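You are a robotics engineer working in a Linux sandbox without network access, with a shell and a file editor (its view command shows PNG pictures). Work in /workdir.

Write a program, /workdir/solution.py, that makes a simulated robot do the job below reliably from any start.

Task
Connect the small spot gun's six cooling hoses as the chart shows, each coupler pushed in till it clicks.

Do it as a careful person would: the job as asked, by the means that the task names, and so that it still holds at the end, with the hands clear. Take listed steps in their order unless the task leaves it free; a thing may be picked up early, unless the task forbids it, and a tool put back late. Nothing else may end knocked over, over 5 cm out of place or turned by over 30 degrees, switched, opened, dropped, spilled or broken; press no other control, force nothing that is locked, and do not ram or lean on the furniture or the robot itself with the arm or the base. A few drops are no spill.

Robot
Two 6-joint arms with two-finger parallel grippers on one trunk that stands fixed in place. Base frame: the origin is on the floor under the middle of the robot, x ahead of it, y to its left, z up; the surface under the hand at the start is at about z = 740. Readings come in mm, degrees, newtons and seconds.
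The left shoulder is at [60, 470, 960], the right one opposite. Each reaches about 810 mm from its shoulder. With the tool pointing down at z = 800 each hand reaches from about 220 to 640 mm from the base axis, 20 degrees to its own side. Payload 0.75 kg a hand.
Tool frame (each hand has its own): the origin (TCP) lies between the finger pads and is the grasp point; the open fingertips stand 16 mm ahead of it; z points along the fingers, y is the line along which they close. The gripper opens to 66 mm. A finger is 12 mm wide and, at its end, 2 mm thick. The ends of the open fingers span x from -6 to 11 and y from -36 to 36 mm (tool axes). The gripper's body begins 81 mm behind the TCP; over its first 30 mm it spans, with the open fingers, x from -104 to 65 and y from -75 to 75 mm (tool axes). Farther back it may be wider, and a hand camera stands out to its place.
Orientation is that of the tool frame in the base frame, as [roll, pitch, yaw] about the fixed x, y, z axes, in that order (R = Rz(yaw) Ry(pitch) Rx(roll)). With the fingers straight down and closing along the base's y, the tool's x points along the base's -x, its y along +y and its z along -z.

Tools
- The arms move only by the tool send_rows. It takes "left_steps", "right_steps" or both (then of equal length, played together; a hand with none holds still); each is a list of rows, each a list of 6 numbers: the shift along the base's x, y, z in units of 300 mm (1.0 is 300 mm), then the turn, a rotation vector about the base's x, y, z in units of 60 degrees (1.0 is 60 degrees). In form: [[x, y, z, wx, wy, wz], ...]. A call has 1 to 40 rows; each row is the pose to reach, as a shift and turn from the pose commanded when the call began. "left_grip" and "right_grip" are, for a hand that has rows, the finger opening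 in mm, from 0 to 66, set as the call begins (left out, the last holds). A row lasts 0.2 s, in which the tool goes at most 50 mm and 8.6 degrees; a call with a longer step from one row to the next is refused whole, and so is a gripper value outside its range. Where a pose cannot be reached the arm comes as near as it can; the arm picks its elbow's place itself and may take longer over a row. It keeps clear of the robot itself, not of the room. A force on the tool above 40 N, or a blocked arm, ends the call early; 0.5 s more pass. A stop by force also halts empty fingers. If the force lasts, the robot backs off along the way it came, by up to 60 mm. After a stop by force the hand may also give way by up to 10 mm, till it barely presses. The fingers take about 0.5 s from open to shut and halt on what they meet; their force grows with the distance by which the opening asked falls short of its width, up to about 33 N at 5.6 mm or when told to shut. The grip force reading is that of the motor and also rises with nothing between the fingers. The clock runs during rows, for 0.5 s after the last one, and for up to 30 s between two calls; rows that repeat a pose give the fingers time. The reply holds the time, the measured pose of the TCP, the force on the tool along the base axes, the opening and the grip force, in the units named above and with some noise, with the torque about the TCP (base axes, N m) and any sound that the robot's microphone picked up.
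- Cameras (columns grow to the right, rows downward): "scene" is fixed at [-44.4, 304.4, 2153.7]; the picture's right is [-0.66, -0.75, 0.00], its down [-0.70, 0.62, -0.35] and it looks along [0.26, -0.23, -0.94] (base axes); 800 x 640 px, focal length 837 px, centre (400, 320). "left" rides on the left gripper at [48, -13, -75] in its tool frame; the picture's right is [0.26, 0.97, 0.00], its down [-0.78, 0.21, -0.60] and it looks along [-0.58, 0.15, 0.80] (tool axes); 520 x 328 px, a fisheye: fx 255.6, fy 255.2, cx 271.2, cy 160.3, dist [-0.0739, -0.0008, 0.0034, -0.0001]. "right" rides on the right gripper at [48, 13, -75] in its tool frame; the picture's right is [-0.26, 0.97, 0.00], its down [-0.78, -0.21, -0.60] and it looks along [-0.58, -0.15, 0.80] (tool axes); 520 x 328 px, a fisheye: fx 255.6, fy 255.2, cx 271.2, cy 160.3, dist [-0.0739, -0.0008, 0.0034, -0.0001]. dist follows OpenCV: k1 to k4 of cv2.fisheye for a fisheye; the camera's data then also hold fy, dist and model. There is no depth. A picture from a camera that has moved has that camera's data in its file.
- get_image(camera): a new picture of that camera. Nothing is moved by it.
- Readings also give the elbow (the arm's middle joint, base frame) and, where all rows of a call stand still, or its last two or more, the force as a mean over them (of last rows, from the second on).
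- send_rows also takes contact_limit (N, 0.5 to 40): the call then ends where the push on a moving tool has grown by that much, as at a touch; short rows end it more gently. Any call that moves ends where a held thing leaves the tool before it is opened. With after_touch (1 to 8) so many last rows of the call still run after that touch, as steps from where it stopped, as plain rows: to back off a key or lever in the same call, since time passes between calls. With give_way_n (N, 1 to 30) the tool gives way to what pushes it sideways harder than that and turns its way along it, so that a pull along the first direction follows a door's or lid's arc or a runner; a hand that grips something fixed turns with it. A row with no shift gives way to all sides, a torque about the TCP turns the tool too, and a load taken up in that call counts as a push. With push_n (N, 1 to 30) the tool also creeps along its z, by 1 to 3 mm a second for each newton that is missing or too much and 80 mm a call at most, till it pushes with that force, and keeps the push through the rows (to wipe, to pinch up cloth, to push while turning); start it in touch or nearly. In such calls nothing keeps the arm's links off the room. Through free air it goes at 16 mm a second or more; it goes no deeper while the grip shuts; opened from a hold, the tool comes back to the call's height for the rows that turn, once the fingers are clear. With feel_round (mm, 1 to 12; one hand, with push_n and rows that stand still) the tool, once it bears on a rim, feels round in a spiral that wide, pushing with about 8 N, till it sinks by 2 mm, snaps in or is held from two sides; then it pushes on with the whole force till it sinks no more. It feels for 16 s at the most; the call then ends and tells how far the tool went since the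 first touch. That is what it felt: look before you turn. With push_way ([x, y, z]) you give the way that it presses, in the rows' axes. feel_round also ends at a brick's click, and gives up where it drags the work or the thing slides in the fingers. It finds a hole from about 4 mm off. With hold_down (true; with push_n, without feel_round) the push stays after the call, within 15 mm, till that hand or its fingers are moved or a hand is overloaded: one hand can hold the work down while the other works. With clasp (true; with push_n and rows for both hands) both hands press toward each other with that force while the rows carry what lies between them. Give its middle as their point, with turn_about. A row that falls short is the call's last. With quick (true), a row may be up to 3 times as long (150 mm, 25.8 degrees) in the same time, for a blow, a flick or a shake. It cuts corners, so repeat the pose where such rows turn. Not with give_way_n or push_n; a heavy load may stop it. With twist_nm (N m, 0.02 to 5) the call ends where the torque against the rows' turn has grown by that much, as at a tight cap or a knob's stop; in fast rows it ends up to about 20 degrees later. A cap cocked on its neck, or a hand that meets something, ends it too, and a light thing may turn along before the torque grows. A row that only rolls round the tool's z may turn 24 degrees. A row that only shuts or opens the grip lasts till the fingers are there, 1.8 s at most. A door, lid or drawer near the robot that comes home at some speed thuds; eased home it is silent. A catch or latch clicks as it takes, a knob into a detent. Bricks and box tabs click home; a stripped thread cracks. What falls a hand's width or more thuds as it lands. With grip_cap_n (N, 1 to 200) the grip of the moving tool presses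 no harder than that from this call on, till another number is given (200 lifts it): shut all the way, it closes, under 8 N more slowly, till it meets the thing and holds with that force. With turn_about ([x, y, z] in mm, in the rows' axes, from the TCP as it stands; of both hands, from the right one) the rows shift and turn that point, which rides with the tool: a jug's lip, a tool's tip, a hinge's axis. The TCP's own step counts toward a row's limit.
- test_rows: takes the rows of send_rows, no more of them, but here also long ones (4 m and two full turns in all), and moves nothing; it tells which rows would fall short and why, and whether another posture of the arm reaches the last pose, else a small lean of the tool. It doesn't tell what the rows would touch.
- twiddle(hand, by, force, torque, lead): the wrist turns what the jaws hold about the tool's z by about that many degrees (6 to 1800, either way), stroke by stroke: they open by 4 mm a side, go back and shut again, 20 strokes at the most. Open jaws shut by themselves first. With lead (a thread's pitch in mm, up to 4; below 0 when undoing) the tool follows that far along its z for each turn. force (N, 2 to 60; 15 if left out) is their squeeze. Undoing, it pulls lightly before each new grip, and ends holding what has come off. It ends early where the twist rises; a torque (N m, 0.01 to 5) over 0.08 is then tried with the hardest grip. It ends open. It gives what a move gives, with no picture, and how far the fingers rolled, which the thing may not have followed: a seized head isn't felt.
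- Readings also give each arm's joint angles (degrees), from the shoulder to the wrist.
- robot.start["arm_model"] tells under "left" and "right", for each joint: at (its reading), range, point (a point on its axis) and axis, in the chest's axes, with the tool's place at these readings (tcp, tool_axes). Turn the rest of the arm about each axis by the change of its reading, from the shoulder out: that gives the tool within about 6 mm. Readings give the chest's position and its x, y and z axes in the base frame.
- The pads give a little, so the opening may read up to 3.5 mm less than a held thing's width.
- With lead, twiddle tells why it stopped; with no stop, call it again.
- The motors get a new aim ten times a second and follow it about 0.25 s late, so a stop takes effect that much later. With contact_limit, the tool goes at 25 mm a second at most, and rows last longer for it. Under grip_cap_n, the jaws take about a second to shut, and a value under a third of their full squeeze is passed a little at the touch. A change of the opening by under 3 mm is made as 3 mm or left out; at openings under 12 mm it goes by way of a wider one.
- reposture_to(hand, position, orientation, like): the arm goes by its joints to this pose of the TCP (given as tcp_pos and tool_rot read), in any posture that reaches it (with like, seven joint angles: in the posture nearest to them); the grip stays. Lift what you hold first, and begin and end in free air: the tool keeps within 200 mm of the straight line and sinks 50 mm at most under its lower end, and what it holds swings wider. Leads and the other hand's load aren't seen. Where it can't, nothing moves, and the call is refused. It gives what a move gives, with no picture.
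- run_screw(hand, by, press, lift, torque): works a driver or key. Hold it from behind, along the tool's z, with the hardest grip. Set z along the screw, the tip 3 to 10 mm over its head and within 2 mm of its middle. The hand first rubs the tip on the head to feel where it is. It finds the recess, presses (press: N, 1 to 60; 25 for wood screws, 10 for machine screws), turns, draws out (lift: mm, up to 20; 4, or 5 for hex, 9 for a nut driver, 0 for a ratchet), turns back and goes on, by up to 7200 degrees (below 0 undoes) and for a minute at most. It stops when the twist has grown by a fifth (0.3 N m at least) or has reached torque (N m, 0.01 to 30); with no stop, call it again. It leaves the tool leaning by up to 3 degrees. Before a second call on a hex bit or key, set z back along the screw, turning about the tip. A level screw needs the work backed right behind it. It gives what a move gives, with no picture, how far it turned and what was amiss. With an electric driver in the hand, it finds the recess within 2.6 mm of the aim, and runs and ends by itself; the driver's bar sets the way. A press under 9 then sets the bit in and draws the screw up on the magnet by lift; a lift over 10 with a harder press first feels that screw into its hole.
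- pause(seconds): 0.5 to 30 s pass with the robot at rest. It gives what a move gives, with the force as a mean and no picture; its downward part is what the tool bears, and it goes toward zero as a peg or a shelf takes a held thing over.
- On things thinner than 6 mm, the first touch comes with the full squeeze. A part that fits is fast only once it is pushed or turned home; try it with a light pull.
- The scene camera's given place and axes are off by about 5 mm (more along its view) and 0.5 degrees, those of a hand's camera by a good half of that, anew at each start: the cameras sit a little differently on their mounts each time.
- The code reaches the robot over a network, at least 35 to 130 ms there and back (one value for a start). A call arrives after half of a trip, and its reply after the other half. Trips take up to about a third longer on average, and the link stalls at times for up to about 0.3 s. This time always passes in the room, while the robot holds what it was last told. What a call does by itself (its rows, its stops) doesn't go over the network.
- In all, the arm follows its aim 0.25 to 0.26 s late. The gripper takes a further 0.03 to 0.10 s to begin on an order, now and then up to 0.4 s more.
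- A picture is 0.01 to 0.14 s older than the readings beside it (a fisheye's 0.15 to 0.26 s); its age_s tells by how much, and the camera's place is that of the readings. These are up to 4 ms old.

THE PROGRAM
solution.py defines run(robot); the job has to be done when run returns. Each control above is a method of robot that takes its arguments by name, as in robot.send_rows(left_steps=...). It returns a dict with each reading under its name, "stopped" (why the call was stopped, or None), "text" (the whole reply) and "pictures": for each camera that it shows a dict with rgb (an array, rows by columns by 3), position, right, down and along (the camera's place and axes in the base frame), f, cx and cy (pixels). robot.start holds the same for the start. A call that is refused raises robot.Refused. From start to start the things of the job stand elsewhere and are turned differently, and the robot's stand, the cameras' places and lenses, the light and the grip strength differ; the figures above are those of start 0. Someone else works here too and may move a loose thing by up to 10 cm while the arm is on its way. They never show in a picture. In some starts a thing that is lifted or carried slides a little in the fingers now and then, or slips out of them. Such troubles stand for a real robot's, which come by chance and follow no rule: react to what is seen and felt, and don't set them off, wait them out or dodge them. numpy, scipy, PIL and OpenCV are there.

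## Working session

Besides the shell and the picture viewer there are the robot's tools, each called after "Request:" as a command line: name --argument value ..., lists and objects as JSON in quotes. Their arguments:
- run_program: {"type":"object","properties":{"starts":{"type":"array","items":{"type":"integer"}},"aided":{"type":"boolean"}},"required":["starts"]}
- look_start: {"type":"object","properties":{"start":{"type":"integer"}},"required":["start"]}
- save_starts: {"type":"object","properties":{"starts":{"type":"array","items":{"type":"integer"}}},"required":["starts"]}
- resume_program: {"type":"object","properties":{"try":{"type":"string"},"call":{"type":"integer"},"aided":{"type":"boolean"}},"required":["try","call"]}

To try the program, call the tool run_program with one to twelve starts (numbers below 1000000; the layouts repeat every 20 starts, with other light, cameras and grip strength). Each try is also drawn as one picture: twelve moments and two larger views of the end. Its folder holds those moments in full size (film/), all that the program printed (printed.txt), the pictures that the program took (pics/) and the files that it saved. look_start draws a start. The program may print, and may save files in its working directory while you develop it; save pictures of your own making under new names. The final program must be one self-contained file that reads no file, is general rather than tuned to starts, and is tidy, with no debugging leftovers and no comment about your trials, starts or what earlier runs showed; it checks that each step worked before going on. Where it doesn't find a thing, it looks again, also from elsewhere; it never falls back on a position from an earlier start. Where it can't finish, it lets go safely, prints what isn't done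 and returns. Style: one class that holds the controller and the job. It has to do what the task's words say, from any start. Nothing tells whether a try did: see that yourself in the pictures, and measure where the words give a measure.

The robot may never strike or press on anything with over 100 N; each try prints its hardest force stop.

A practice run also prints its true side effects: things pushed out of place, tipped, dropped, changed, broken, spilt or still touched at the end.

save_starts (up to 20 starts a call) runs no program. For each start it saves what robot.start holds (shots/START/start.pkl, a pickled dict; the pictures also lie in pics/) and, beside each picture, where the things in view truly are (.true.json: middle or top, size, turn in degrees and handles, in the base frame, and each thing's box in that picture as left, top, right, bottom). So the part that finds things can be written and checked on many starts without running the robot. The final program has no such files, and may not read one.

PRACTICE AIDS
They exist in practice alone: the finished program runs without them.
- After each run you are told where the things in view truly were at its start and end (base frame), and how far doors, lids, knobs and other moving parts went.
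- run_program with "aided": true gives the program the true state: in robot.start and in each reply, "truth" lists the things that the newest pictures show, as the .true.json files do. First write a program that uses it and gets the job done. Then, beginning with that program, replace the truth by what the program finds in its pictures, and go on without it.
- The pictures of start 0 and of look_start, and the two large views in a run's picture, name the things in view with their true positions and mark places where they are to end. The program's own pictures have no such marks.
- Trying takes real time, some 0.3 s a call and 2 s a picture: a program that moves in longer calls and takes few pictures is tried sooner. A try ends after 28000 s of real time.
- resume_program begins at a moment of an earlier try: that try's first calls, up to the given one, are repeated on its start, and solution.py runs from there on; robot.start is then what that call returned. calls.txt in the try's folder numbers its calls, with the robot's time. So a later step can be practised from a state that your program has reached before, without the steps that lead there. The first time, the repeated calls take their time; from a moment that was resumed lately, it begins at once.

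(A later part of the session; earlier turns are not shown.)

```bash
cd /workdir && sed -n 900,1440p main.py
```

```text
            pic['position'] += (tool - fingers)[:3, 3]
            found, count = fit_socket(pic, socket, name, self.plugged, None, [10, 10, 8, 3, 3, 4])
            print(hand, 'socket', (found - socket)[:3, 3], rotvec(found), count.round())  #D
            if count > 70:
                self.true_up(hand, name, found)
                self.offset[hand] = self.gun_offset[hand]
                return True
        return False

    def survey(self):
        """Traces all hoses in a new picture of the scene. A free end that may be another hose's counts as unseen."""
        self.scene = self.picture('scene')
        blank_gun(self.scene, self.gun)
        self.plugged = [name for name in self.plugged if occupied(self.scene, self.gun, name)]
        self.clicked &= set(self.plugged)
        known, self.hoses = self.hoses, []
        for colour in CHART:
            readings = trace_hoses(self.scene, colour, self.gun, self.plugged, known)
            least, hoses = readings[0]
            for hose in hoses:
                seat, end = hose.ends
                rivals = [other for cost, others in readings if cost < least + 6 for other in others
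                          if seat.socket and other.ends[0].socket == seat.socket]
                if any(norm(other.shape[-1] - hose.shape[-1]) > 15 for other in rivals):
                    end = end._replace(score=0)
                self.hoses.append(hose._replace(ends=[seat, end]))
            DEBUG_READINGS(self, colour, readings)  #D

    # Planning

    def posture(self, hand, tools):
        """The joint angles that will bring the tool to these poses."""
        return joints_at(self.shoulder[hand], tools @ inv(self.gun_skew[hand]))

    def clearances(self, tools):
        """How clear the gripper stays of the gun with its seated couplers, and of the deck, on its way to these poses."""
        hover = hovering(tools)
        points = np.concatenate([gripper_points(tools, GRASP_OPENING), gripper_points(hover, LOOK_OPENING),
                                 gripper_points(pose(35 * EZ) @ hover, LOOK_OPENING)], -2)
        seats = [((-55, 0), (SOCKET_Y[name] - 8, SOCKET_Y[name] + 8), (-8, 8)) for name in self.plugged]
        return (box_distance(apply(inv(self.gun), points), GUN_BOXES + seats).min(-1),
                box_distance(points + np.mean(list(self.offset.values()), 0), [DECK]).min(-1))

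    def pick_costs(self, tools, crowd):
        """What it costs each hand to come down to these poses."""
        gun, deck = self.clearances(tools)
        costs = excess(12, gun) + 10 * excess(2, gun) + .6 * excess(10, deck) + 10 * excess(0, deck)
        fingers = gripper_points(tools, GRASP_OPENING - 3)[..., :45, :]
        gaps = crowd.query(fingers, distance_upper_bound=10)[0].reshape(costs.shape + (5, 9)).min(-1)
        costs = costs + np.minimum(excess(9, gaps) / 6, 1) @ [16, 7, 3, 3, 3]
        high = raised(hovering(tools), TRAVEL_Z)
        costs = np.stack([costs + np.maximum(strain(self.posture(hand, tools)), strain(self.posture(hand, high)))
                          for hand in HANDS], -1)
        return costs + self.misgivings(tools[..., :2, 3] + FINGER_TIP[2] * tools[..., :2, 2])

    def misgivings(self, places):
        """What it costs each hand to try again where a plan has failed."""
        return sum((norm(places - place[:2], axis=-1) < 24)[..., None] * [22 if other == hand else 12 for other in HANDS]
                   for hand, place in self.failures)

    def grip_costs(self, grips):
        """Upright grips are preferred; after failures, chance varies the choice."""
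        tilts, leans, _ = np.transpose(grips)
        return .1 * abs(tilts - 20) + .01 * leans ** 2 + self.rng.random(len(grips)) * 4 * min(len(self.failures), 3)

    def approach(self, name, roll):
        """Poses of a coupler above and before its socket, and pressed home."""
        places = [[-TIP - 24, 0, CARRY_Z - SOCKET_Z], [-TIP - 24, 0, 14], [SEATED + 8, 0, 0]]
        return socket_pose(self.gun, name) @ pose(places) @ rolled(roll)

    def arrival(self, hand, name, tilt):
        """Cost and roll of a hand's best way to work at a socket; rolling toward its shoulder lengthens its reach."""
        outward = 1 if hand == 'left' else -1
        hemmed = any(SOCKET_Y[other] - SOCKET_Y[name] == 36 * outward for other in self.plugged)
        rolls = np.array([0, 8, 16] + [24] * (not hemmed)) * -outward
        q = self.posture(hand, np.array([self.approach(name, roll) for roll in rolls]) @ holding(tilt))
        costs = strain(q).max(1) + .3 * excess(52, q[:, -1, 2]) + (.3 if hemmed else .12) * abs(rolls)
        return costs.min(), rolls[costs.argmin()]

    def plug_costs(self, couplers, yaws, name, grips, crowd):
        """What it costs to plug lying couplers into a socket, by coupler, grip and hand; yaws are their windings."""
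        tools = taking(couplers, grips)
        coiled = np.stack([abs(tool_yaw(self.shoulder[hand], tools) - yaws[..., None]) > 180 for hand in HANDS], -1)
        arrivals = [[self.arrival(hand, name, grip[0])[0] for hand in HANDS] for grip in grips]
        return self.pick_costs(tools, crowd) + 45 * coiled + self.grip_costs(grips)[:, None] + arrivals

    def outlook(self, shapes, seat, name, crowd):
        """How hard the last end of each foreseen shape will be to plug, allowing for errors of foresight."""
        errors = np.array([[14, 14, 10], [-14, 14, -10], [14, -14, -10], [-14, -14, 10]])
        yaws = winding(shapes, seat, name)[:, None] + errors[:, 2]
        couplers = level_pose(shapes[:, None, -1] + errors * [1, 1, 0], yaws)
        costs = self.plug_costs(couplers, yaws, name, [(20, lean, 0) for lean in (0, -18, 18)], crowd)
        return 25 * np.log1p(costs.min((2, 3)) / 25).mean(1)

    def overhang(self, shapes):
        """How far these shapes stray from the safe part of the table before the gun."""
        x, y, _ = np.moveaxis(apply(inv(self.gun), shapes), -1, 0)
        return excess(TABLE_EDGE_X + 20, x.min(-1)) + excess(y.max(-1), TABLE_EDGE_Y - 10) + excess(-540, y.min(-1))

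    def burial(self, shapes, pairs, allowed):
        """By how much more than is allowed each point lies within the loops between these pairs of sockets."""
        points = apply(inv(self.gun), shapes)
        return reduce(np.maximum, (loop_depth(pair, points) - allowed for pair in pairs), 0 * points[..., 0])

    def disorder(self, shapes):
        """Cost of foreseen shapes that overhang, are sharply bent, or end among the finished loops."""
        finished = [pair for pair in PAIRS if set(pair) <= set(self.plugged)]
        return (.3 * self.overhang(shapes) + 15 * excess((np.radians(np.diff(link_yaws(shapes))) ** 2).sum(1), 1)
                + .6 * np.minimum(self.burial(shapes[:, -1], finished, -15), 70))

    def grasp(self, hand, hose, thing, on_hose, grip, crowd, height=CARRY_Z):
        """How to take a thing, draw it clear of the gun and of a hose that covers its tip, and lift it."""
        covered = not on_hose and crowd.query(apply(thing, [18 * EX, TIP * EX]))[0].min() < 9
        x, back = apply(inv(self.gun), thing[:3, 3])[0], pose(-35 * covered * EX)
        leaning = thing @ rolled(grip[1])
        way_out = [leaning @ pose(10 * EZ), pose(-excess(x, -45) * EX + 12 * EZ) @ leaning @ back,
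                   raised(pose(-excess(x, -70) * EX) @ thing @ back, height)]
        return Grasp(hand, hose.colour, leaning, on_hose, holding(*grip, on_hose), np.array(way_out), None)

    def plug_plans(self, hose, name, crowd):
        """Plans that plug a hose's last end into that socket, the cheapest first.

        A first end should leave the second easy to plug, and should rather pull the hose than push it into a heap.
        """
        other, end = hose.ends
        yaw = winding(hose.shape, other.socket, name)
        costs = self.plug_costs(end.pose, np.array(yaw), name, PLUG_GRIPS, crowd)
        costs += 150 * excess(.6, end.score) + 25 * (not other.score) + 4 * excess(hose.doubt, 22)
        if not other.socket:
            out = self.grasp(None, hose, end.pose, False, PLUG_GRIPS[0], crowd).way_out[-1]
            places = [end.pose, out, *socket_pose(self.gun, name) @ pose([(SEATED - 38) * EX, SEATED * EX])]
            ways = np.array([[[*T[:2, 3], spin]] for T, spin in zip(places, (0, 0, -yaw, -yaw))])
            shapes = dragged(hose, [LINKS], ways, False)[:, ::-1]
            costs += (np.minimum(self.outlook(shapes, name, PARTNER[name], crowd), 25) + self.disorder(shapes)
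                      + .5 * excess(290, norm((places[-1] - other.pose)[:2, 3])))
        for g, h in zip(*ranked(costs)):
            grasp = self.grasp(HANDS[h], hose, end.pose, False, PLUG_GRIPS[g], crowd)
            yield Plan(costs[g, h], grasp, name, self.arrival(HANDS[h], name, PLUG_GRIPS[g][0])[1])

    def moving_costs(self, tools, goals, turns, crowd):
        """What it costs each hand to go on from these poses of the tool and to lay down at the goals, after these turns."""
        spins = np.stack([tool_yaw(self.shoulder[hand], goals) - tool_yaw(self.shoulder[hand], tools) for hand in HANDS], -1)
        return .5 * self.pick_costs(goals, crowd) + 200 * (abs(spins - turns[..., None]) > 90)

    def clearing_plans(self, hose, others, crowd):
        """Plans that draw a loose hose's last end toward the robot, out of the way of the loops to come."""
        other, end = hose.ends
        spots = apply(self.gun, lattice(np.arange(-260, -175, 10), np.arange(-520, 320, 15), [LYING_Z - SOCKET_Z]))
        side, away = np.sign((end.pose - other.pose)[1, 3]), spots - other.pose[:3, 3]
        pulls = norm(away, axis=1) * np.sign(side * away[:, 1]) - HOSE_LENGTH - 2 * STUB
        spots, away, pulls = (values[abs(pulls - 70) < 85] for values in (spots, away, pulls))
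        shapes = spots[:, None] - np.linspace(HOSE_LENGTH + 2 * STUB, 0, LINKS + 1)[:, None] * unit(away)[:, None]
        before, after = (self.burial(line, PAIRS, 15).mean(-1) for line in (hose.shape, shapes))
        beside = sum((KDTree(resample(near.shape, 100)).query(shapes)[0] < 14).sum(1) * (1 + (near.colour == hose.colour))
                     for near in others)
        yaws = (bearing(away) + 90 * side) / 2
        tools = taking(end.pose, SHIFT_GRIPS)
        goals = level_pose(spots, yaws)[:, None] @ [holding(tilt, 0, flip) for tilt, _, flip in SHIFT_GRIPS]
        costs = (self.pick_costs(tools, crowd) + self.grip_costs(SHIFT_GRIPS)[:, None] + 150 * excess(.6, end.score)
                 + 2 * self.moving_costs(tools, goals, wrap(yaws - bearing(end.pose[:3, 0]))[:, None], crowd)
                 + (1.5 * after + 200 * (after > .85 * before) + .5 * beside + .05 * abs(pulls - 15))[:, None, None])
        for i, g, h in zip(*ranked(costs)):
            grasp = self.grasp(HANDS[h], hose, end.pose, False, SHIFT_GRIPS[g], crowd)
            yield Plan(costs[i, g, h], grasp, None, level_pose(spots[i], yaws[i]))

    def shift_plans(self, hose, name, crowd, trials=1200):
        """Plans that take a hose somewhere and lay it so that its last end can be plugged, the cheapest first.

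        Held between its ends, it is dragged low, so that they don't spring away; one that hangs off the table is swung.
        """
        seat, end = hose.ends[0].socket, hose.ends[1]
        places, aloft = np.r_[2:LINKS - 1, LINKS], bool(seat) and self.overhang(hose.shape[-5:]) > 25
        things = np.array([*level_pose(hose.shape[2:-2], bearing(hose.shape[3:-1] - hose.shape[1:-3])), end.pose])
        tools = np.array([*taking(things[:-1], SHIFT_GRIPS, True), taking(end.pose, SHIFT_GRIPS)])
        x, y, z = apply(inv(self.gun), things[:, :3, 3]).T
        unsure = 200 * ((x < TABLE_EDGE_X + 3) | (y > TABLE_EDGE_Y + 8) | (z > LYING_Z + 2 - SOCKET_Z))
        unsure[-1] += 60 * (end.score < .4)
        picks = self.pick_costs(tools, crowd) + self.grip_costs(SHIFT_GRIPS)[:, None] + unsure[:, None, None]
        odds = np.exp((picks.min() - picks) / 8 + (picks.min(1, keepdims=True) - picks) / 3)
        odds[-1] *= 4
        p, g, h = np.unravel_index(self.rng.choice(odds.size, trials, p=odds.ravel() / odds.sum()), odds.shape)

        start, moves = things[p, :3, 3], self.rng.normal(size=(trials, 3)) * [70, 80, 30] * (1 + .5 * aloft)
        goal, root = start + moves * [1, 1, 0], hose.shape[0]
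        moves[:, 2] += wrap(bearing(goal - root) - bearing(start - root)) * (1 + bool(seat))
        goals = level_pose(goal, bearing(things[p, :3, 0]) + moves[:, 2])
        laying = goals @ np.array([holding(tilt, 0, flip) for tilt, _, flip in SHIFT_GRIPS])[g]
        heights = np.where(places[p] == LINKS, CARRY_Z, SWING_Z if aloft else DRAG_Z)
        paths = np.linspace(start, goal, 8) * [1, 1, 0] + heights[:, None] * EZ
        taut = excess(norm(goal - root, axis=1), .9 * places[p] * HOSE_LENGTH / 18) * bool(seat)
        costs = (picks[p, g, h] + self.moving_costs(tools[p, g], laying, moves[:, 2], crowd)[np.arange(trials), h]
                 + 2 * taut + 40 * (crowd.query(paths)[0].min(0) < 14) + .03 * norm(moves, axis=1))

        good = np.argsort(costs)[:trials // 2]
        start = start[good] * [1, 1, 0]
        ways = np.array([start, start - excess(x[p[good], None], -70) * EX, start + moves[good]])
        shapes = dragged(hose, places[p[good]], ways, True, aloft)
        moved = norm(shapes[:, -1] - hose.shape[-1], axis=1)
        costs = (costs[good] + self.outlook(shapes, seat, name, crowd) + self.disorder(shapes) + .02 * moved
                 + excess(50, moved) * (.3 + 2 * excess(.6, end.score)))
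        for i, cost in zip(good[np.argsort(costs)], np.sort(costs)[:20]):
            grasp = self.grasp(HANDS[h[i]], hose, things[p[i]], places[p[i]] < LINKS, SHIFT_GRIPS[g[i]], crowd, heights[i])
            yield Plan(cost, grasp, None, goals[i])

    def unplug_plans(self, hose, crowd):
        """Plans that pull out a hose's first end and lay it down, unless the hose would then slide off the table.

        It is laid so far off that a free second end is drawn along, or to its own side of a seated one, where it
        won't spring away.
        """
        end, other = hose.ends
        if not other.socket and self.overhang(hose.shape) > 8:
            return
        spots = apply(self.gun, lattice(np.arange(-230, -100, 40), np.arange(-480, 301, 30), [LYING_Z - SOCKET_Z]))
        away, side = (spots - other.pose[:3, 3])[:, :2], np.sign((end.pose - other.pose)[1, 3])
        if other.socket:
            goals, misses = level_pose(spots, 70 * side), 2 * norm(away - (-125, 295 * side), axis=1)
        else:
            goals, misses = level_pose(spots, bearing(away).clip(-50, 50)), abs(norm(away, axis=1) - 1.25 * HOSE_LENGTH)
        layings = self.pick_costs(goals @ holding(20), crowd) + .15 * misses[:, None] + 8 * self.rng.random((len(spots), 2))
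        arrivals, rolls = np.transpose([self.arrival(hand, end.socket, 20) for hand in HANDS])
        costs = .5 * layings + arrivals + 20 * bool(other.score) + self.misgivings(end.pose[:2, 3])
< truncated lines 223-263 >
        faulty = [way for way in (hose, reverse(hose))
                  if way.ends[0].socket and (astray(way, self.plugged) or way.ends[0].socket not in self.clicked)]
        if faulty:
            yield from ((-300, self.unplug_plans(way, crowd)) for way in faulty)
        elif not seat:
            yield from self.loose_choices(hose, others, crowd)
        elif not last:
            yield -100, self.plug_plans(hose, PARTNER[seat], crowd)
            yield -80 + 8 * self.shifts, self.shift_plans(hose, PARTNER[seat], crowd)
            yield 30 - 12 * (self.shifts + len(self.failures)), self.unplug_plans(hose, crowd)
        elif hose.doubt > 28 and any(COLOUR[pair[0]] == hose.colour for pair in self.missing()):
            yield 1500 - hose.doubt, self.unplug_plans(hose, crowd)

    def best_plan(self):
        best = None
        for fixed, plans in sorted((choice for hose in self.hoses for choice in self.choices(hose)), key=itemgetter(0)):
            if best is None or fixed < best.cost:
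                plan = next(filter(self.feasible, plans), None)
                DEBUG_OPTION(self, fixed, plans, plan)  #D
                if plan and (best is None or fixed + plan.cost < best.cost):
                    best = plan._replace(cost=fixed + plan.cost)
        return best

    def missing(self):
        """The chart's pairs of sockets that no hose is seen to join with both couplers clicked in."""
        joined = [seats(hose) & self.clicked for hose in self.hoses]
        return [pair for pair in PAIRS if set(pair) not in joined]

    # Handling

    def take(self, hand, tool, on_hose):
        """Comes down on a thing, narrowing the fingers so that they slip in beside it; tells how far it fell short."""
        for height, opening in ((7, None), (2, 14 if on_hose else 21), (0, None), (0, None)):
            self.go(hand, tool @ pose(-height * EZ), opening=opening, stride=10)
            miss = apply(inv(tool), self.tool(hand)[:3, 3])
            print('   at', miss, self.reading[hand + '_ft_force'])  #D
            if not height and miss[2] > -1.2 or self.reading[hand + '_ft_force'][2] > 18:
                break
        return -miss[2]

    def spot(self, grasp):
        """Goes over the thing and finds it with the hand's camera: its pose, or None.

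        What isn't seen lying flat is sought higher up: a hose may arch, and a coupler may stand on its nose.
        """
        hand, centre, axes = grasp.hand, grasp.thing[:3, 3], grasp.thing[:3, :3]
        self.skew[hand] = pose(rotation=turn(rotvec(self.gun_skew[hand]) * EZ))
        hover = hovering(pose(self.offset[hand]) @ grasp.thing @ grasp.held)
        if not self.go(hand, raised(hover, TRAVEL_Z), hover, opening=LOOK_OPENING):
            return None
        pic = self.picture(hand)
        offset, match = register(self.scene, pic, centre, self.offset[hand])
        doubt = [.1, 3, 3, .01, 1, 8] if grasp.on_hose else [4, 3, 5, .01, 3, 5]
        thing, share = fit_thing(pic, pose(centre + offset, axes), grasp.colour, grasp.on_hose, doubt)
        if share < .7:
            lift, dip, doubt = (25, 0, [.1, 5, 15, .01, 8, 8]) if grasp.on_hose else (7, 22, [5, 4, 5, .01, 7, 7])
            guess = pose(centre + offset + lift * EZ, turn(dip * np.cross(EZ, axes[:, 0])) @ axes)
            high, high_share = fit_thing(pic, guess, grasp.colour, grasp.on_hose, doubt)
            if high_share > share + .2 * grasp.on_hose and high[2, 3] > (centre + offset)[2]:
                thing, share = high, high_share
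        clear = np.min(self.clearances(np.array([pose(centre, thing[:3, :3]) @ grasp.held]))) > -5
        print('  hover: reg', offset, round(match, 2), 'fit', thing[:3, 3] - centre, rotvec(inv(grasp.thing) @ thing), 'clear' if clear else 'TIGHT', round(share, 2))  #D
        return thing if match > .45 and share > .35 and clear else None

    def pick(self, grasp, firmly):
        """Takes hold of a lying thing and lifts it; tells whether it is held."""
        hand, on_hose, thing = grasp.hand, grasp.on_hose, self.spot(grasp)
        if thing is None:
            return False
        self.go(hand, thing @ grasp.held @ pose(-20 * EZ), opening=GRASP_OPENING, stride=15)
        doubt = [.1, 2, 3, .01, 1, 4] if on_hose else [2, 2, 3, .01, 2, 3]
        thing, share = fit_thing(self.picture(hand), thing, grasp.colour, on_hose, doubt)
        print('  near: fit', (thing - grasp.thing)[:3, 3], rotvec(inv(grasp.thing) @ thing), round(share, 2))  #D
        if share < .35:
            return False
        surprise = (thing - grasp.thing)[:3, 3] - self.offset[hand]
        self.offset[hand] = self.offset[hand] + surprise / 2 * (surprise[2] < 10)
        deeper = np.clip(surprise[2] - 8, 0, 5) * on_hose
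        if self.take(hand, thing @ grasp.held @ pose(deeper * EZ), on_hose) > 4 and firmly:
            return False
        self.grip(hand, 0, grip_cap_n=15 if on_hose else 200)
        print('  width', self.reading[hand + '_width'], self.reading[hand + '_finger_force'])  #D
        if self.holds(grasp):
            shift = pose((self.tool(hand) - grasp.thing @ grasp.held)[:3, 3])
            self.go(hand, *shift @ grasp.way_out @ grasp.held, stride=15)
        return self.holds(grasp)

    def holds(self, grasp):
        low, high = (4.6, 11) if grasp.on_hose else (12.5, 18.5)
        return low < self.reading[grasp.hand + '_width'] < high

    def lay_down(self, grasp, goal):
        """Lowers the held thing at the goal, or where it has got to if its hose doesn't let it go there."""
        hand, goal = grasp.hand, pose(self.offset[grasp.hand] + 6 * EZ) @ goal
        for height, stride in ((grasp.way_out[-1, 2, 3], 20), (goal[2, 3] + 12, 15), (0, 8)):
            if not self.go(hand, raised(goal, height) @ grasp.held, stride=stride):
                goal[:2, 3] = (self.tool(hand) @ inv(grasp.held))[:2, 3]

    def sight(self, grasp, name, held, doubt):
        """The tool's pose in the held coupler's frame, or None if coupler or socket aren't seen as they should be."""
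        hand = grasp.hand
        pic, tool = self.picture(hand), self.tool(hand)
        play = np.array([3, 1, 3, .01, 5, 2]) * min(doubt / 3, 1)
        coupler, share = fit_thing(pic, tool @ inv(held), grasp.colour, False, play)
        socket, count = fit_socket(pic, self.socket(hand, name), name, self.plugged, coupler, [doubt] * 3 + [doubt / 4] * 3)
        slip = grasp.held @ inv(tool) @ coupler
        print('  sight: slip', slip[:3, 3], rotvec(slip), round(share, 2), 'socket', (socket - socket_pose(self.gun, name))[:3, 3], rotvec(socket), round(count), 'tip', apply(inv(socket) @ coupler, TIP * EX))  #D
        firm = self.holds(grasp) and abs(slip[0, 3]) < 6 and abs(slip[2, 3]) < 5 and norm(rotvec(slip)) < 14
        if not firm or share < .35 or count < 25:
            return None
        self.true_up(hand, name, socket)
        return inv(coupler) @ tool

    def socket(self, hand, name):
        """A socket's pose as this hand finds it."""
        return pose(self.gun_offset[hand]) @ socket_pose(self.gun, name)

    def aim(self, hand, name, held, tip):
        """The tool's pose that lines the coupler up with the socket, its tip at that place of the socket's frame."""
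        socket, axes = self.socket(hand, name), (self.tool(hand) @ inv(held))[:3, :3]
        lined_up = turn(np.degrees(np.cross(axes[:, 0], socket[:3, 0]))) @ axes
        return pose(apply(socket, tip - TIP * EX), lined_up) @ held

    def tip(self, hand, name, held):
        """Where the held coupler's tip is in the socket's frame."""
        return apply(inv(self.socket(hand, name)) @ self.tool(hand) @ inv(held), TIP * EX)

    def push_in(self, hand, name, held, aside=(0, 0, 0)):
        """Feeds the coupler into the bore in small steps, then pushes till it clicks; tells how deep its tip is."""
        tip = partial(self.tip, hand, name, held)

        def ahead(step):
            return self.aim(hand, name, held, (tip()[0] + step) * EX + aside)

        for _ in range(12):
            if tip()[0] < 0:
                self.go(hand, ahead(3), gain=.85)
                print('   tip', tip(), self.reading[hand + '_ft_force'])  #D
        sag = self.sag(hand)
        for force, least_depth in PUSHES:
            if self.snapped or not least_depth < tip()[0] < 24:
                break
            if not self.press(hand, ahead(2.5), held, sag, force):
                sag = np.zeros(6)
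            print('   press', force, tip(), self.reading[hand + '_ft_force'], 'STOP' * bool(self.reading['stopped']), 'SNAP' * self.snapped)  #D
        self.press(hand, self.tool(hand), held, sag, 0)
        return tip()[0]

    def take_seated(self, grasp, name, roll):
        """Takes hold of a coupler that sits in a socket; tells whether one is seen there."""
        hand = grasp.hand
        guess = self.socket(hand, name) @ pose((SEATED - 2) * EX) @ rolled(roll)
        self.go(hand, guess @ grasp.held @ pose(-30 * EZ), stride=12)
        coupler, share = fit_thing(self.picture(hand), guess, grasp.colour, False, [4, 3, 3, .01, 3, 3])
        print('  lodged', (inv(guess) @ coupler)[:3, 3], round(share, 2))  #D
        if share > .35:
            self.take(hand, coupler @ grasp.held, False)
            self.grip(hand, 0, grip_cap_n=200)
            print('  width', self.reading[hand + '_width'], self.reading[hand + '_finger_force'])  #D
        return share > .35

    def push_home(self, grasp, name, roll):
        """Takes fresh holds of a coupler that sticks in its socket and pushes again; tells whether it is still there."""
        grasp = grasp._replace(held=holding(20))
        for _ in range(3):
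            self.let_go(grasp.hand)
            if not self.take_seated(grasp, name, roll):
                return False
            held = self.sight(grasp, name, grasp.held, 3)
            if held is not None:
                self.push_in(grasp.hand, name, held)
            if self.snapped:
                break
        return True

    def unplug(self, grasp):
        """Pulls a coupler out of its socket and lifts it; tells whether it is held."""
        hand, name, roll = grasp.hand, grasp.seat, rotvec(inv(self.gun) @ grasp.thing)[0]
        self.skew[hand] = self.gun_skew[hand]
        hover = hovering(pose(self.gun_offset[hand]) @ grasp.thing @ grasp.held)
        if not self.go(hand, raised(hover, TRAVEL_Z), hover, opening=GRASP_OPENING):
            return False
        guess = self.socket(hand, name)
        socket, count = fit_socket(self.picture(hand), guess, name, self.plugged, None, [6, 6, 6, 1.5, 1.5, 1.5])
        print('  seat', (socket - guess)[:3, 3], rotvec(socket), round(count))  #D
        if count < 25:
            return False
        self.true_up(hand, name, socket)
        if not (self.take_seated(grasp, name, roll) and self.holds(grasp)):
            return False
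        held = grasp.held
        sag, start = self.sag(hand), self.tip(hand, name, held)[0]
        for force in PULLS:
            if not self.press(hand, self.aim(hand, name, held, (self.tip(hand, name, held)[0] - 2.5) * EX), held, sag, -force):
                sag = np.zeros(6)
            print('   pull', force, self.tip(hand, name, held), self.reading[hand + '_ft_force'], self.reading[hand + '_width'], 'STOP' * bool(self.reading['stopped']))  #D
            if self.tip(hand, name, held)[0] < start - 12:
                break
        self.press(hand, self.tool(hand), held, sag, 0)
        if not self.holds(grasp) or self.tip(hand, name, held)[0] > start - 10:
            return False
        self.clicked.discard(name)
        self.go(hand, self.aim(hand, name, held, -14 * EX), *pose(self.gun_offset[hand]) @ grasp.way_out @ grasp.held,
                stride=15)
        return self.holds(grasp)

    def plug(self, grasp, name, roll):
        """Carries the held coupler to its socket and pushes it in; tells whether it sits there."""
        hand, self.snapped = grasp.hand, False
        self.skew[hand] = self.gun_skew[hand]
        self.go(hand, *pose(self.gun_offset[hand]) @ self.approach(name, roll)[:2] @ grasp.held, stride=20)
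        held = self.sight(grasp, name, grasp.held, 6) if self.holds(grasp) else None
        for aside in ([0, 0, 0], [0, 0, 0], [0, 0, 0], [0, 0, 1.2], [0, 1.2, 0], [0, -1.2, 0], [0, 0, -1.2]):
            if held is None:
                break
            for gap in (19, 14):
                self.go(hand, self.aim(hand, name, held, -gap * EX), stride=12)
            held = self.sight(grasp, name, held, 2)
            if held is not None:
                depth = self.push_in(hand, name, held, aside)
                if self.snapped or depth > 8:
                    return self.snapped or self.push_home(grasp, name, roll)
                for gap in (8, 24):
                    self.go(hand, self.aim(hand, name, held, -gap * EX), stride=6)
                held = self.sight(grasp, name, held, 4)
        return False

    def carry_out(self, plan):
        """Tells whether the plan worked."""
        grasp, name = plan.grasp, plan.socket
        if not (self.unplug(grasp) if grasp.seat else self.pick(grasp, firmly=bool(name))):
            return False
        if not name:
            self.lay_down(grasp, plan.goal)
            self.shifts, self.failures = (0, []) if grasp.seat else (self.shifts + 1, self.failures)
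            return True
        if self.plug(grasp, name, plan.goal):
            self.plugged.append(name)
            self.clicked |= {name} if self.snapped else set()
            self.shifts, self.failures = 0, []
            return True
        if self.holds(grasp):
            self.go(grasp.hand, self.approach(name, plan.goal)[0] @ grasp.held, grasp.way_out[-1] @ grasp.held)
            self.lay_down(grasp, pose(-12 * EZ) @ grasp.way_out[1])
        return False

    def run(self):
        for hand in HANDS:
            self.park(hand)
        if not self.locate_gun():
            print('Nothing is connected: the gun was not found.')
            return
        for hand in HANDS:
            ready = self.calibrate(hand)
            self.park(hand)
            if not ready:
                print(f'Nothing is connected: the {hand} hand did not see the sockets.')
                return
        self.survey()
        for _ in range(100):
            if not self.missing():
                break
            plan = self.best_plan()
            DEBUG_PLAN(self, plan)  #D
            if plan:
                if not self.carry_out(plan):
                    self.failures.append((plan.grasp.hand, plan.grasp.thing[:3, 3]))
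                    print('  FAILED')  #D
                self.let_go(plan.grasp.hand)
                self.park(plan.grasp.hand)
            self.survey()
        left = ', '.join('-'.join(sorted(pair)) for pair in self.missing())
        print('Not connected: ' + left if left else 'All six hoses are connected.')


def run(robot):
    HoseFitter(robot).run()
```

```bash
cd /workdir && cat debug_tail.py build.py plan_test.py summ.py dev2.py t37.py; ls
```

```text
# ---- development only
LOOKS = (0, 5, 11)
import time as _time, pickle as _pickle, os as _os, builtins as _b
np.set_printoptions(precision=1, suppress=True, linewidth=220)
_D = dict(n=0, log=[], t0=_time.time(), cycle=0, ims=[], limit=LIMIT, stdout=False)
def print(*a):
    if _D['stdout'] or str(a[0]).startswith(('Not', 'All')): _b.print(*a)
    with open('dbg.txt', 'a') as f: _b.print(*a, file=f)
def DEBUG_FIT(pic, T, edges, support):
    if 'dbg' not in pic:
        pic['dbg'] = cv2.resize(pic['rgb'][..., ::-1], None, fx=2, fy=2, interpolation=cv2.INTER_CUBIC)
        _D['n'] += 1; pic['dbgn'] = _D['n']
    for p, g in zip(pixels(pic, apply(T, edges.points)), support):
        if abs(p).max() < 3000: cv2.circle(pic['dbg'], tuple((p * 2 + .5).round().astype(int).tolist()), 1, (0, 255, 0) if g > .3 else (255, 0, 255), -1)
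    cv2.imwrite('f%02d_%03d.jpg' % (_D['cycle'], pic['dbgn']), pic['dbg'])
def DEBUG_SEND(s, hand):
    r = s.reading
    _D['log'].append((_D['cycle'], hand, s.command[hand], s.side[hand], {k: v for k, v in r.items() if k not in ('pictures', 'truth')}))
    odd = [l for l in r['text'].split('\n') if not l.startswith(('left_', 'right_', 'left j', 'right j', 'chest', 't:', 'stops so', 'heard: snap', 'Waits')) and l.strip()]
    if odd: print('   !!', r['t'], hand, [l[-75:] if 'reach' in l else l[:85] for l in odd])
def DEBUG_READINGS(s, colour, readings):
    print(' ', colour, [round(c) for c, _ in readings[:4]], [[e.socket or (tuple(e.pose[:2, 3].round().astype(int).tolist()), round(float(e.score), 2)) for e in h.ends] + [round(h.doubt)] for h in s.hoses if h.colour == colour])
    if colour == 'red': _top(s, None)
def DEBUG_TRACE(ends, options):
    if _D.get('trace'):
        print('   ends', [(k, e.socket or (*e.pose[:2, 3].round().astype(int).tolist(), round(bearing(e.pose[:3, 0])), round(float(e.score), 2))) for k, e in enumerate(ends)])
        print('   opts', [(round(c), *j) for c, j, _ in options[:12]])
def _desc(plan):
    if not plan: return 'none'
    g = plan.grasp
    return '%.0f %s %s (%.0f,%.0f) yaw %.0f %s tilt %.0f lean %.0f %s-> %s %s' % (plan.cost, g.hand, g.colour, *g.thing[:2, 3], bearing(g.thing[:3, 0]), 'hose' if g.on_hose else 'end', np.degrees(np.arccos(min(-g.held[2, 2], 1))), np.degrees(np.arcsin(g.thing[2, 1])), 'flip ' * int(g.held[1, 1] < 0), plan.socket or (g.seat or '') + '~', plan.goal if plan.socket else '(%.0f,%.0f) yaw %.0f' % (*plan.goal[:2, 3], bearing(plan.goal[:3, 0])))
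def DEBUG_OPTION(s, delay, plans, plan):
    if not plan: return print('    option %.0f' % delay, plans.__name__, 'none')
    hose = plans.gi_frame.f_locals['hose']
    print('    option %.0f' % delay, plans.__name__[:5], hose.shape[-1, :2].round(), _desc(plan))
    if plan: _D[id(plan.grasp)] = hose, plan.grasp
def _foresee(s, plan):
    hose = _D[id(plan.grasp)][0]; g = plan.grasp; k = norm(hose.shape - g.thing[:3, 3], axis=1).argmin(); yaw = bearing(g.thing[:3, 0])
    if plan.socket:
        spin = -winding(hose.shape, hose.ends[0].socket, plan.socket); P = socket_pose(s.gun, plan.socket)
        w = [(g.thing, 0), (g.way_out[-1], 0), (P @ pose(-53 * EX), spin), (P @ pose(-15 * EX), spin)]
    else: w = [(g.thing, 0), (g.way_out[-1], 0), (plan.goal, wrap(bearing(plan.goal[:3, 0]) - yaw))]
    return dragged(hose, [k], np.array([[[*T[:2, 3], a]] for T, a in w]), not plan.socket, g.way_out[-1, 2, 3] > 900)[0]
def _top(s, plan):
    S = .8; x1 = s.gun[0, 3] + 70; y1 = s.gun[1, 3] + 420; p = s.scene; c = p['position']
    xs = x1 - np.arange(int(420 * S)) / S; ys = y1 - np.arange(int(1000 * S)) / S
    o = sample(p['rgb'], pixels(p, lattice(xs, ys, [LYING_Z]))).reshape(len(xs), len(ys), 3)[..., ::-1].copy()
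    def uv(P):
        P = np.atleast_2d(P); P = c + (P - c) * ((LYING_Z - c[2]) / (P[:, 2] - c[2]))[:, None]
        return np.column_stack([(y1 - P[:, 1]) * S, (x1 - P[:, 0]) * S])
    for k, h in enumerate(s.hoses):
        col = [(0, 255, 255), (0, 255, 0), (255, 255, 255)][k % 3]
        cv2.polylines(o, [(uv(h.shape) * 16).astype(np.int32)], False, col, 1, cv2.LINE_AA, 4)
        for e in h.ends: cv2.circle(o, tuple(uv(e.pose[:3, 3])[0].astype(int).tolist()), 10 if e.score else 15, col if e.score else (0, 0, 0), 1, cv2.LINE_AA)
    lab = '%d' % (_D['cycle'] + 1)
    if plan:
        a = uv(plan.grasp.thing[:3, 3])[0].astype(int).tolist()
        b = uv((socket_pose(s.gun, plan.socket) if plan.socket else plan.goal)[:3, 3])[0].astype(int).tolist()
        cv2.arrowedLine(o, a, b, (255, 0, 255), 1, cv2.LINE_AA, tipLength=.05); lab += ' %s %s' % (plan.grasp.hand, plan.socket)
        for q in uv(_foresee(s, plan)): cv2.circle(o, tuple(q.astype(int).tolist()), 2, (255, 0, 255), -1)
    cv2.putText(o, lab, (3, 330), 0, .6, (0, 255, 255), 2)
    cv2.imwrite('top%02d.jpg' % (_D['cycle'] + 1), o)
    state = {k: v for k, v in s.__dict__.items() if k not in ('robot', 'reading', 'scene', 'hoses', 'picture')}
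    _pickle.dump(dict(log=_D['log']), open('log.pkl', 'wb'))
    _pickle.dump(dict(state=state, t=s.reading['t'], hoses=[(h.colour, h.shape, [tuple(e) for e in h.ends], h.doubt) for h in s.hoses], pic={k: v for k, v in p.items() if isinstance(k, str) and k not in ('maps', 'rgb', 'dbg')}, png=cv2.imencode('.png', p['rgb'])[1]), open('state%02d.pkl' % (_D['cycle'] + 1), 'wb'))
def _lookouts(s):
    for hand in HANDS:
        s.skew[hand] = s.gun_skew[hand]; p = s.overview(hand)
        _pickle.dump(dict(pic=p, gun=s.gun, gun_offset=s.gun_offset, plugged=list(s.plugged), hoses=[(h.colour, h.shape, [tuple(e) for e in h.ends], h.doubt) for h in s.hoses]), open('look%02d_%s.pkl' % (_D['cycle'] + 1, hand), 'wb'))
def DEBUG_PLAN(s, plan):
    if _D['cycle'] in LOOKS: _lookouts(s)
    _top(s, plan); _D['cycle'] += 1
    print('== %d t=%.0f real=%.0f' % (_D['cycle'], s.reading['t'], _time.time() - _D['t0']), _desc(plan))
    if _D['cycle'] > _D['limit']: raise _Done
class _Done(Exception): pass
_D['force'] = FORCED; _D['now'] = None
_missing, _choices = HoseFitter.missing, HoseFitter.choices
def _forced_missing(s):
    m = _missing(s)
    if not m and _D['force']:
        print('  COMPLETE'); _D['force'] -= 1; _D['now'] = str(np.random.default_rng().choice(s.plugged)); return ['xx']
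    return m
def _forced_choices(s, hose):
    for way in (hose, reverse(hose)):
        if _D['now'] and way.ends[0].socket == _D['now']:
            _D['now'] = None
            yield -500, s.unplug_plans(way, crowd_of([h for h in s.hoses if h is not hose]))
    if not (hose.ends[0].socket and hose.ends[1].socket) or _missing(s): yield from _choices(s, hose)
HoseFitter.missing, HoseFitter.choices = _forced_missing, _forced_choices
def run(robot):
    try: HoseFitter(robot).run()
    except _Done: _b.print('cycle limit')
import sys,re
s=open('/workdir/main.py').read()
if sys.argv[1]=='final':
    s=''.join(l for l in s.splitlines(True) if not l.rstrip().endswith('#D'))
else:
    s+=open('/workdir/debug_tail.py').read().replace('LIMIT',sys.argv[1]).replace('FORCED',(sys.argv[2:] or ['0'])[0])
open('/workdir/solution.py','w').write(s)
# plan on saved states: plan_test.py RUN start/cycle ...
from dev2 import *
import time
m=load(debug=True); m._D['stdout']=True
for a in sys.argv[2:]:
    s,c=a.split('/'); st,H,pic=state(sys.argv[1],s,int(c),m); os.chdir('tmp')
    f=m.HoseFitter.__new__(m.HoseFitter); f.__dict__.update(st); f.clicked=set(f.clicked); f.hoses=H; f.reading={'t':0}
    f.picture=lambda cam:dict(pic)
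    print(a); t=time.time(); f.survey(); t1=time.time(); p=f.best_plan(); print('  ->',m._desc(p),'%.1f %.1f'%(t1-t,time.time()-t1)); os.chdir('..')
import sys,re,glob,os
for d in sorted(glob.glob('runs/%s_start*'%sys.argv[1]),key=lambda d:int(d.split('start')[-1])):
    if len(sys.argv)>2 and d.split('start')[-1] not in sys.argv[2:]: continue
    out=[];T=open(d+'/dbg.txt').read()
    for c in T.split('\n== ')[1:]:
        h=c.split('\n')[0];n=h.split()[0]
        m=re.search(r"real=\d+ (-?\d+) (.)\w+ (.)\w+ \((-?\d+),(-?\d+)\) yaw \S+ (\w+) .*-> (\S+)",h)
        if not m: out.append(n+':none');continue
        s='%s:%s%s%s>%s'%(n,m[2].upper(),m[3],'h'*(m[6]=='hose'),m[7])
        k=len(re.findall('press 1 ',c));s+='x%d'%k if k>1 else ''
        for key,f in (('lodged','L'),("robot's b",'b'),('thud','t'),('blocked','B'),('REFUSED','R')): s+=('!'+f)*(key in c)
        if 'force on' in c.split('sight')[0]: s+='!f'
        if 'FAILED' in c:
            s+='['+('left' if 'left the tool' in c else 'plug' if k else 'sight' if 'sight' in c else 'grip' if 'width' in c else 'short' if ' at [' in c else 'look' if 'hover' in c else 'reach')+']'
        out.append(s)
    print(d.split('_')[-1],'OK' if 'All six' in T else 'FAIL',' '.join(out))
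import re,glob,json,pickle,sys,os,types,numpy as np,cv2
def load(path='main.py',debug=False):
    m=types.ModuleType('m'); s=open('/workdir/'+path).read()
    if debug: s+=open('/workdir/debug_tail.py').read().replace('LIMIT','99').replace('FORCED','0')
    else: s=''.join(l for l in s.splitlines(True) if not l.rstrip().endswith('#D'))
    sys.modules['m']=m; exec(compile(s,path,'exec'),m.__dict__); return m
def loadpic(f):
    d=json.load(open(f[:-4]+'.json')); d={k:(np.array(v,float) if isinstance(v,list) else v) for k,v in d.items()}
    d['rgb']=cv2.imread(f)[...,::-1].copy(); return d
def nums(s): return [float(x) for x in re.findall(r'-?\d+\.?\d*',s)]
def state(run,start,c,m):
    S=pickle.load(open('runs/%s_start%s/state%02d.pkl'%(run,start,c),'rb'))
    pic=dict(S['pic']); pic['rgb']=cv2.imdecode(S['png'],1)
    hoses=[m.Hose(*(h[0],h[1],[m.End(*e) for e in h[2]],h[3] if len(h)>3 else 0)[:len(m.Hose._fields)]) for h in S['hoses']]
    return S['state'],hoses,pic
def events(d):
    "hand pictures with their debug lines"
    T=open(d+'/dbg.txt').read(); files=[f for f in sorted(glob.glob(d+'/pics/*.png')) if 'scene' not in f and '/000_' not in f]
    ev=[]
    for c in T.split('\n== ')[1:]:
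        h=c.split('\n')[0]
        for l in c.split('\n'):
            if l.startswith(('  hover','  near','  sight','  lodged','  seat')): ev.append((int(h.split()[0]),h,l))
    return [(f,)+e for f,e in zip(files[len(files)-len(ev):],ev)]
# effort per hose against how deep it lay under finished loops when it was first touched
from dev2 import *
m=load(); inv=np.linalg.inv; norm=np.linalg.norm
rows=[]
for run in sys.argv[1:]:
  for d in sorted(glob.glob('runs/%s_start*'%run)):
    s=d.split('start')[-1]; T=open(d+'/dbg.txt').read().split('COMPLETE')[0]
    heads=[c.split('\n')[0] for c in T.split('\n== ')[1:]]
    S=[state(run,s,c+1,m)[:2] for c in range(min(len(heads)+1,len(glob.glob(d+'/state*.pkl'))))]
    done=[sum(len(m.seats(h))==2 for h in H) for _,H in S]
    for n in range(6):
        cs=[c for c in range(len(heads)) if c<len(done) and max(done[:c+1])==n and 'none' not in heads[c]]
        if not cs: continue
        fin=max(done)>n
        # the hose of the last plans in this span, as it lay at the first plan of the span
        c=cs[0]; h=heads[c]; col='red' if ' red ' in h else 'blue'; x,y=nums(h.split(col)[1])[:2]
        st,H=S[c]; G=inv(st['gun']); hose=min((q for q in H if q.colour==col),key=lambda q:norm(q.shape[:,:2]-(x,y),axis=1).min())
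        P=m.apply(G,hose.shape)[:,:2]; loops=[m.apply(G,q.shape)[:,:2].astype(np.float32) for q in H if len(m.seats(q))==2]
        D=np.array([[cv2.pointPolygonTest(L,tuple(map(float,p)),True) for p in P] for L in loops]).reshape(-1,len(P))
        depth=D.max(initial=-99); ends=sorted([(P[k,1],D[:,k].max(initial=-99)) for k in (0,-1)],reverse=True)
        rows.append((len(cs) if fin else 99,run,s,c+1,col,n,int((D.max(1)>10).sum()),round(depth),[round(e[1]) for e in ends],round(-P[:,0].mean())))
rows.sort(key=lambda r:-r[0])
for r in rows[:36]: print(r)
R=np.array([(min(r[0],12),r[5],r[6],r[7],max(r[8]),r[9]) for r in rows])
for name,k,bins in (('loops made',1,[0,1,2,3,4,5,6]),('loops over it',2,[0,1,2,3,4,6]),('depth',3,[-100,0,20,40,60,80,200]),('worst end',4,[-300,-40,-15,15,40,200]),('X',5,[0,60,100,140,180,220,300])):
    print(name,[(a,int(((R[:,k]>=a)&(R[:,k]<b)).sum()),round(R[(R[:,k]>=a)&(R[:,k]<b),0].mean(),1),int((R[(R[:,k]>=a)&(R[:,k]<b),0]>5).sum())) for a,b in zip(bins,bins[1:])])
B.pkl
Gs.pkl
__pycache__
ba.py
ba2.py
build.py
crop.py
dbg.py
debug_tail.py
dev.py
dev2.py
ed1.py
ed2.py
edlib.py
fr.py
fr2.py
fr3.py
geo.py
hosecases.pkl
kin.py
main.py
main_023.py
main_024.py
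main_v1.py
main_v2.py
main_v3.py
main_v4.py
main_v5pre.py
mont.py
obs.pkl
pics
plan_test.py
plot.py
rt.py
runs
rv.py
scene.py
sdbg.py
shots
sim1.py
sim2.py
sim3.py
simdraw.py
sol_018.py
sol_022.py
sol_dev.py
solution.py
start0
summ.py
t1.py
t10.py
t11.py
t12.py
t13.py
t14.py
t15.py
t16.py
t17.py
t18.py
t19.py
t2.py
t20.py
t21.py
t22.py
t23.py
t24.py
t25.py
t26.py
t27.py
t28.py
t29.py
t3.py
t30.py
t31.py
t32.py
t33.py
t34.py
t35.py
t36.py
t37.py
t4.py
t5.py
t6.py
t7.py
t8.py
t9.py
tmp
tp.py
tt.py
v
vis.py
```

```bash
cd /workdir && sed -n 1118,1168p main.py; sed -i 's/^LOOKS = .*/LOOKS = ()/' debug_tail.py
```

```text
            goals, misses = level_pose(spots, bearing(away).clip(-50, 50)), abs(norm(away, axis=1) - 1.25 * HOSE_LENGTH)
        layings = self.pick_costs(goals @ holding(20), crowd) + .15 * misses[:, None] + 8 * self.rng.random((len(spots), 2))
        arrivals, rolls = np.transpose([self.arrival(hand, end.socket, 20) for hand in HANDS])
        costs = .5 * layings + arrivals + 20 * bool(other.score) + self.misgivings(end.pose[:2, 3])
        for g, h in zip(*ranked(costs)):
            way_out = self.approach(end.socket, rolls[h])[1::-1]
            grasp = Grasp(HANDS[h], hose.colour, end.pose @ rolled(rolls[h]), False, holding(20), way_out, end.socket)
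            yield Plan(costs[g, h], grasp, None, goals[g])

    def feasible(self, plan):
        grasp = plan.grasp
        tool = grasp.thing @ grasp.held
        onward = self.approach(plan.socket, plan.goal) if plan.socket else [raised(plan.goal, grasp.way_out[-1, 2, 3]), plan.goal]
        way = [self.parking(grasp.hand), raised(hovering(tool), TRAVEL_Z), hovering(tool), tool,
               *np.concatenate([grasp.way_out, onward]) @ grasp.held]
        q = self.posture(grasp.hand, route(self.shoulder[grasp.hand], way))
        on_table = np.array([tool] * (not grasp.seat) + way[-1:] * (not plan.socket))
        return (((JOINT_RANGE[0] < q) & (q < JOINT_RANGE[1])).all() and abs(np.diff(q, axis=0)).max() < 40
                and np.min(self.clearances(on_table)) > 0)

    def loose_choices(self, hose, others, crowd):
        """What can be done with a hose that sits in no socket.

        Hoses on top and near the gun go first. No loop should be made over a loose hose: that one is cleared away.
        """
        loose = [other for other in others if not other.ends[1].socket]
        burden = 45 * sum(covers(self.scene, other, hose) for other in loose)
        delay = np.interp(-apply(inv(self.gun), hose.shape)[:, 0], (0, 45, 130, 300), (0, 100, 170, 205)).mean() + burden
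        for way in (hose, reverse(hose)):
            for pair in CHART[hose.colour]:
                if not set(pair) & set(self.plugged):
                    name = pair[int(way.shape[-1, 1] < way.shape[0, 1])]
                    harm = sum(min(15 * self.burial(other.shape, [pair], 30).max(), 400) for other in loose)
                    yield delay + harm, self.plug_plans(way, name, crowd)
                    yield delay + harm + 45 + 8 * self.shifts, self.shift_plans(way, name, crowd)
            if self.burial(hose.shape, self.missing(), 30).any():
                yield 260 + burden + 15 * self.shifts, self.clearing_plans(way, others, crowd)

    def choices(self, hose):
        """What can be done with a hose, as pairs of a fixed cost and plans that are only made when they are asked for.

        A mistake is undone first. Next comes a hose that is half done; it is taken out again if it makes no headway.
        """
        others = [other for other in self.hoses if other is not hose]
        crowd, (seat, last) = crowd_of(others), (end.socket for end in hose.ends)
        faulty = [way for way in (hose, reverse(hose))
                  if way.ends[0].socket and (astray(way, self.plugged) or way.ends[0].socket not in self.clicked)]
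        if faulty:
            yield from ((-300, self.unplug_plans(way, crowd)) for way in faulty)
        elif not seat:
            yield from self.loose_choices(hose, others, crowd)
```

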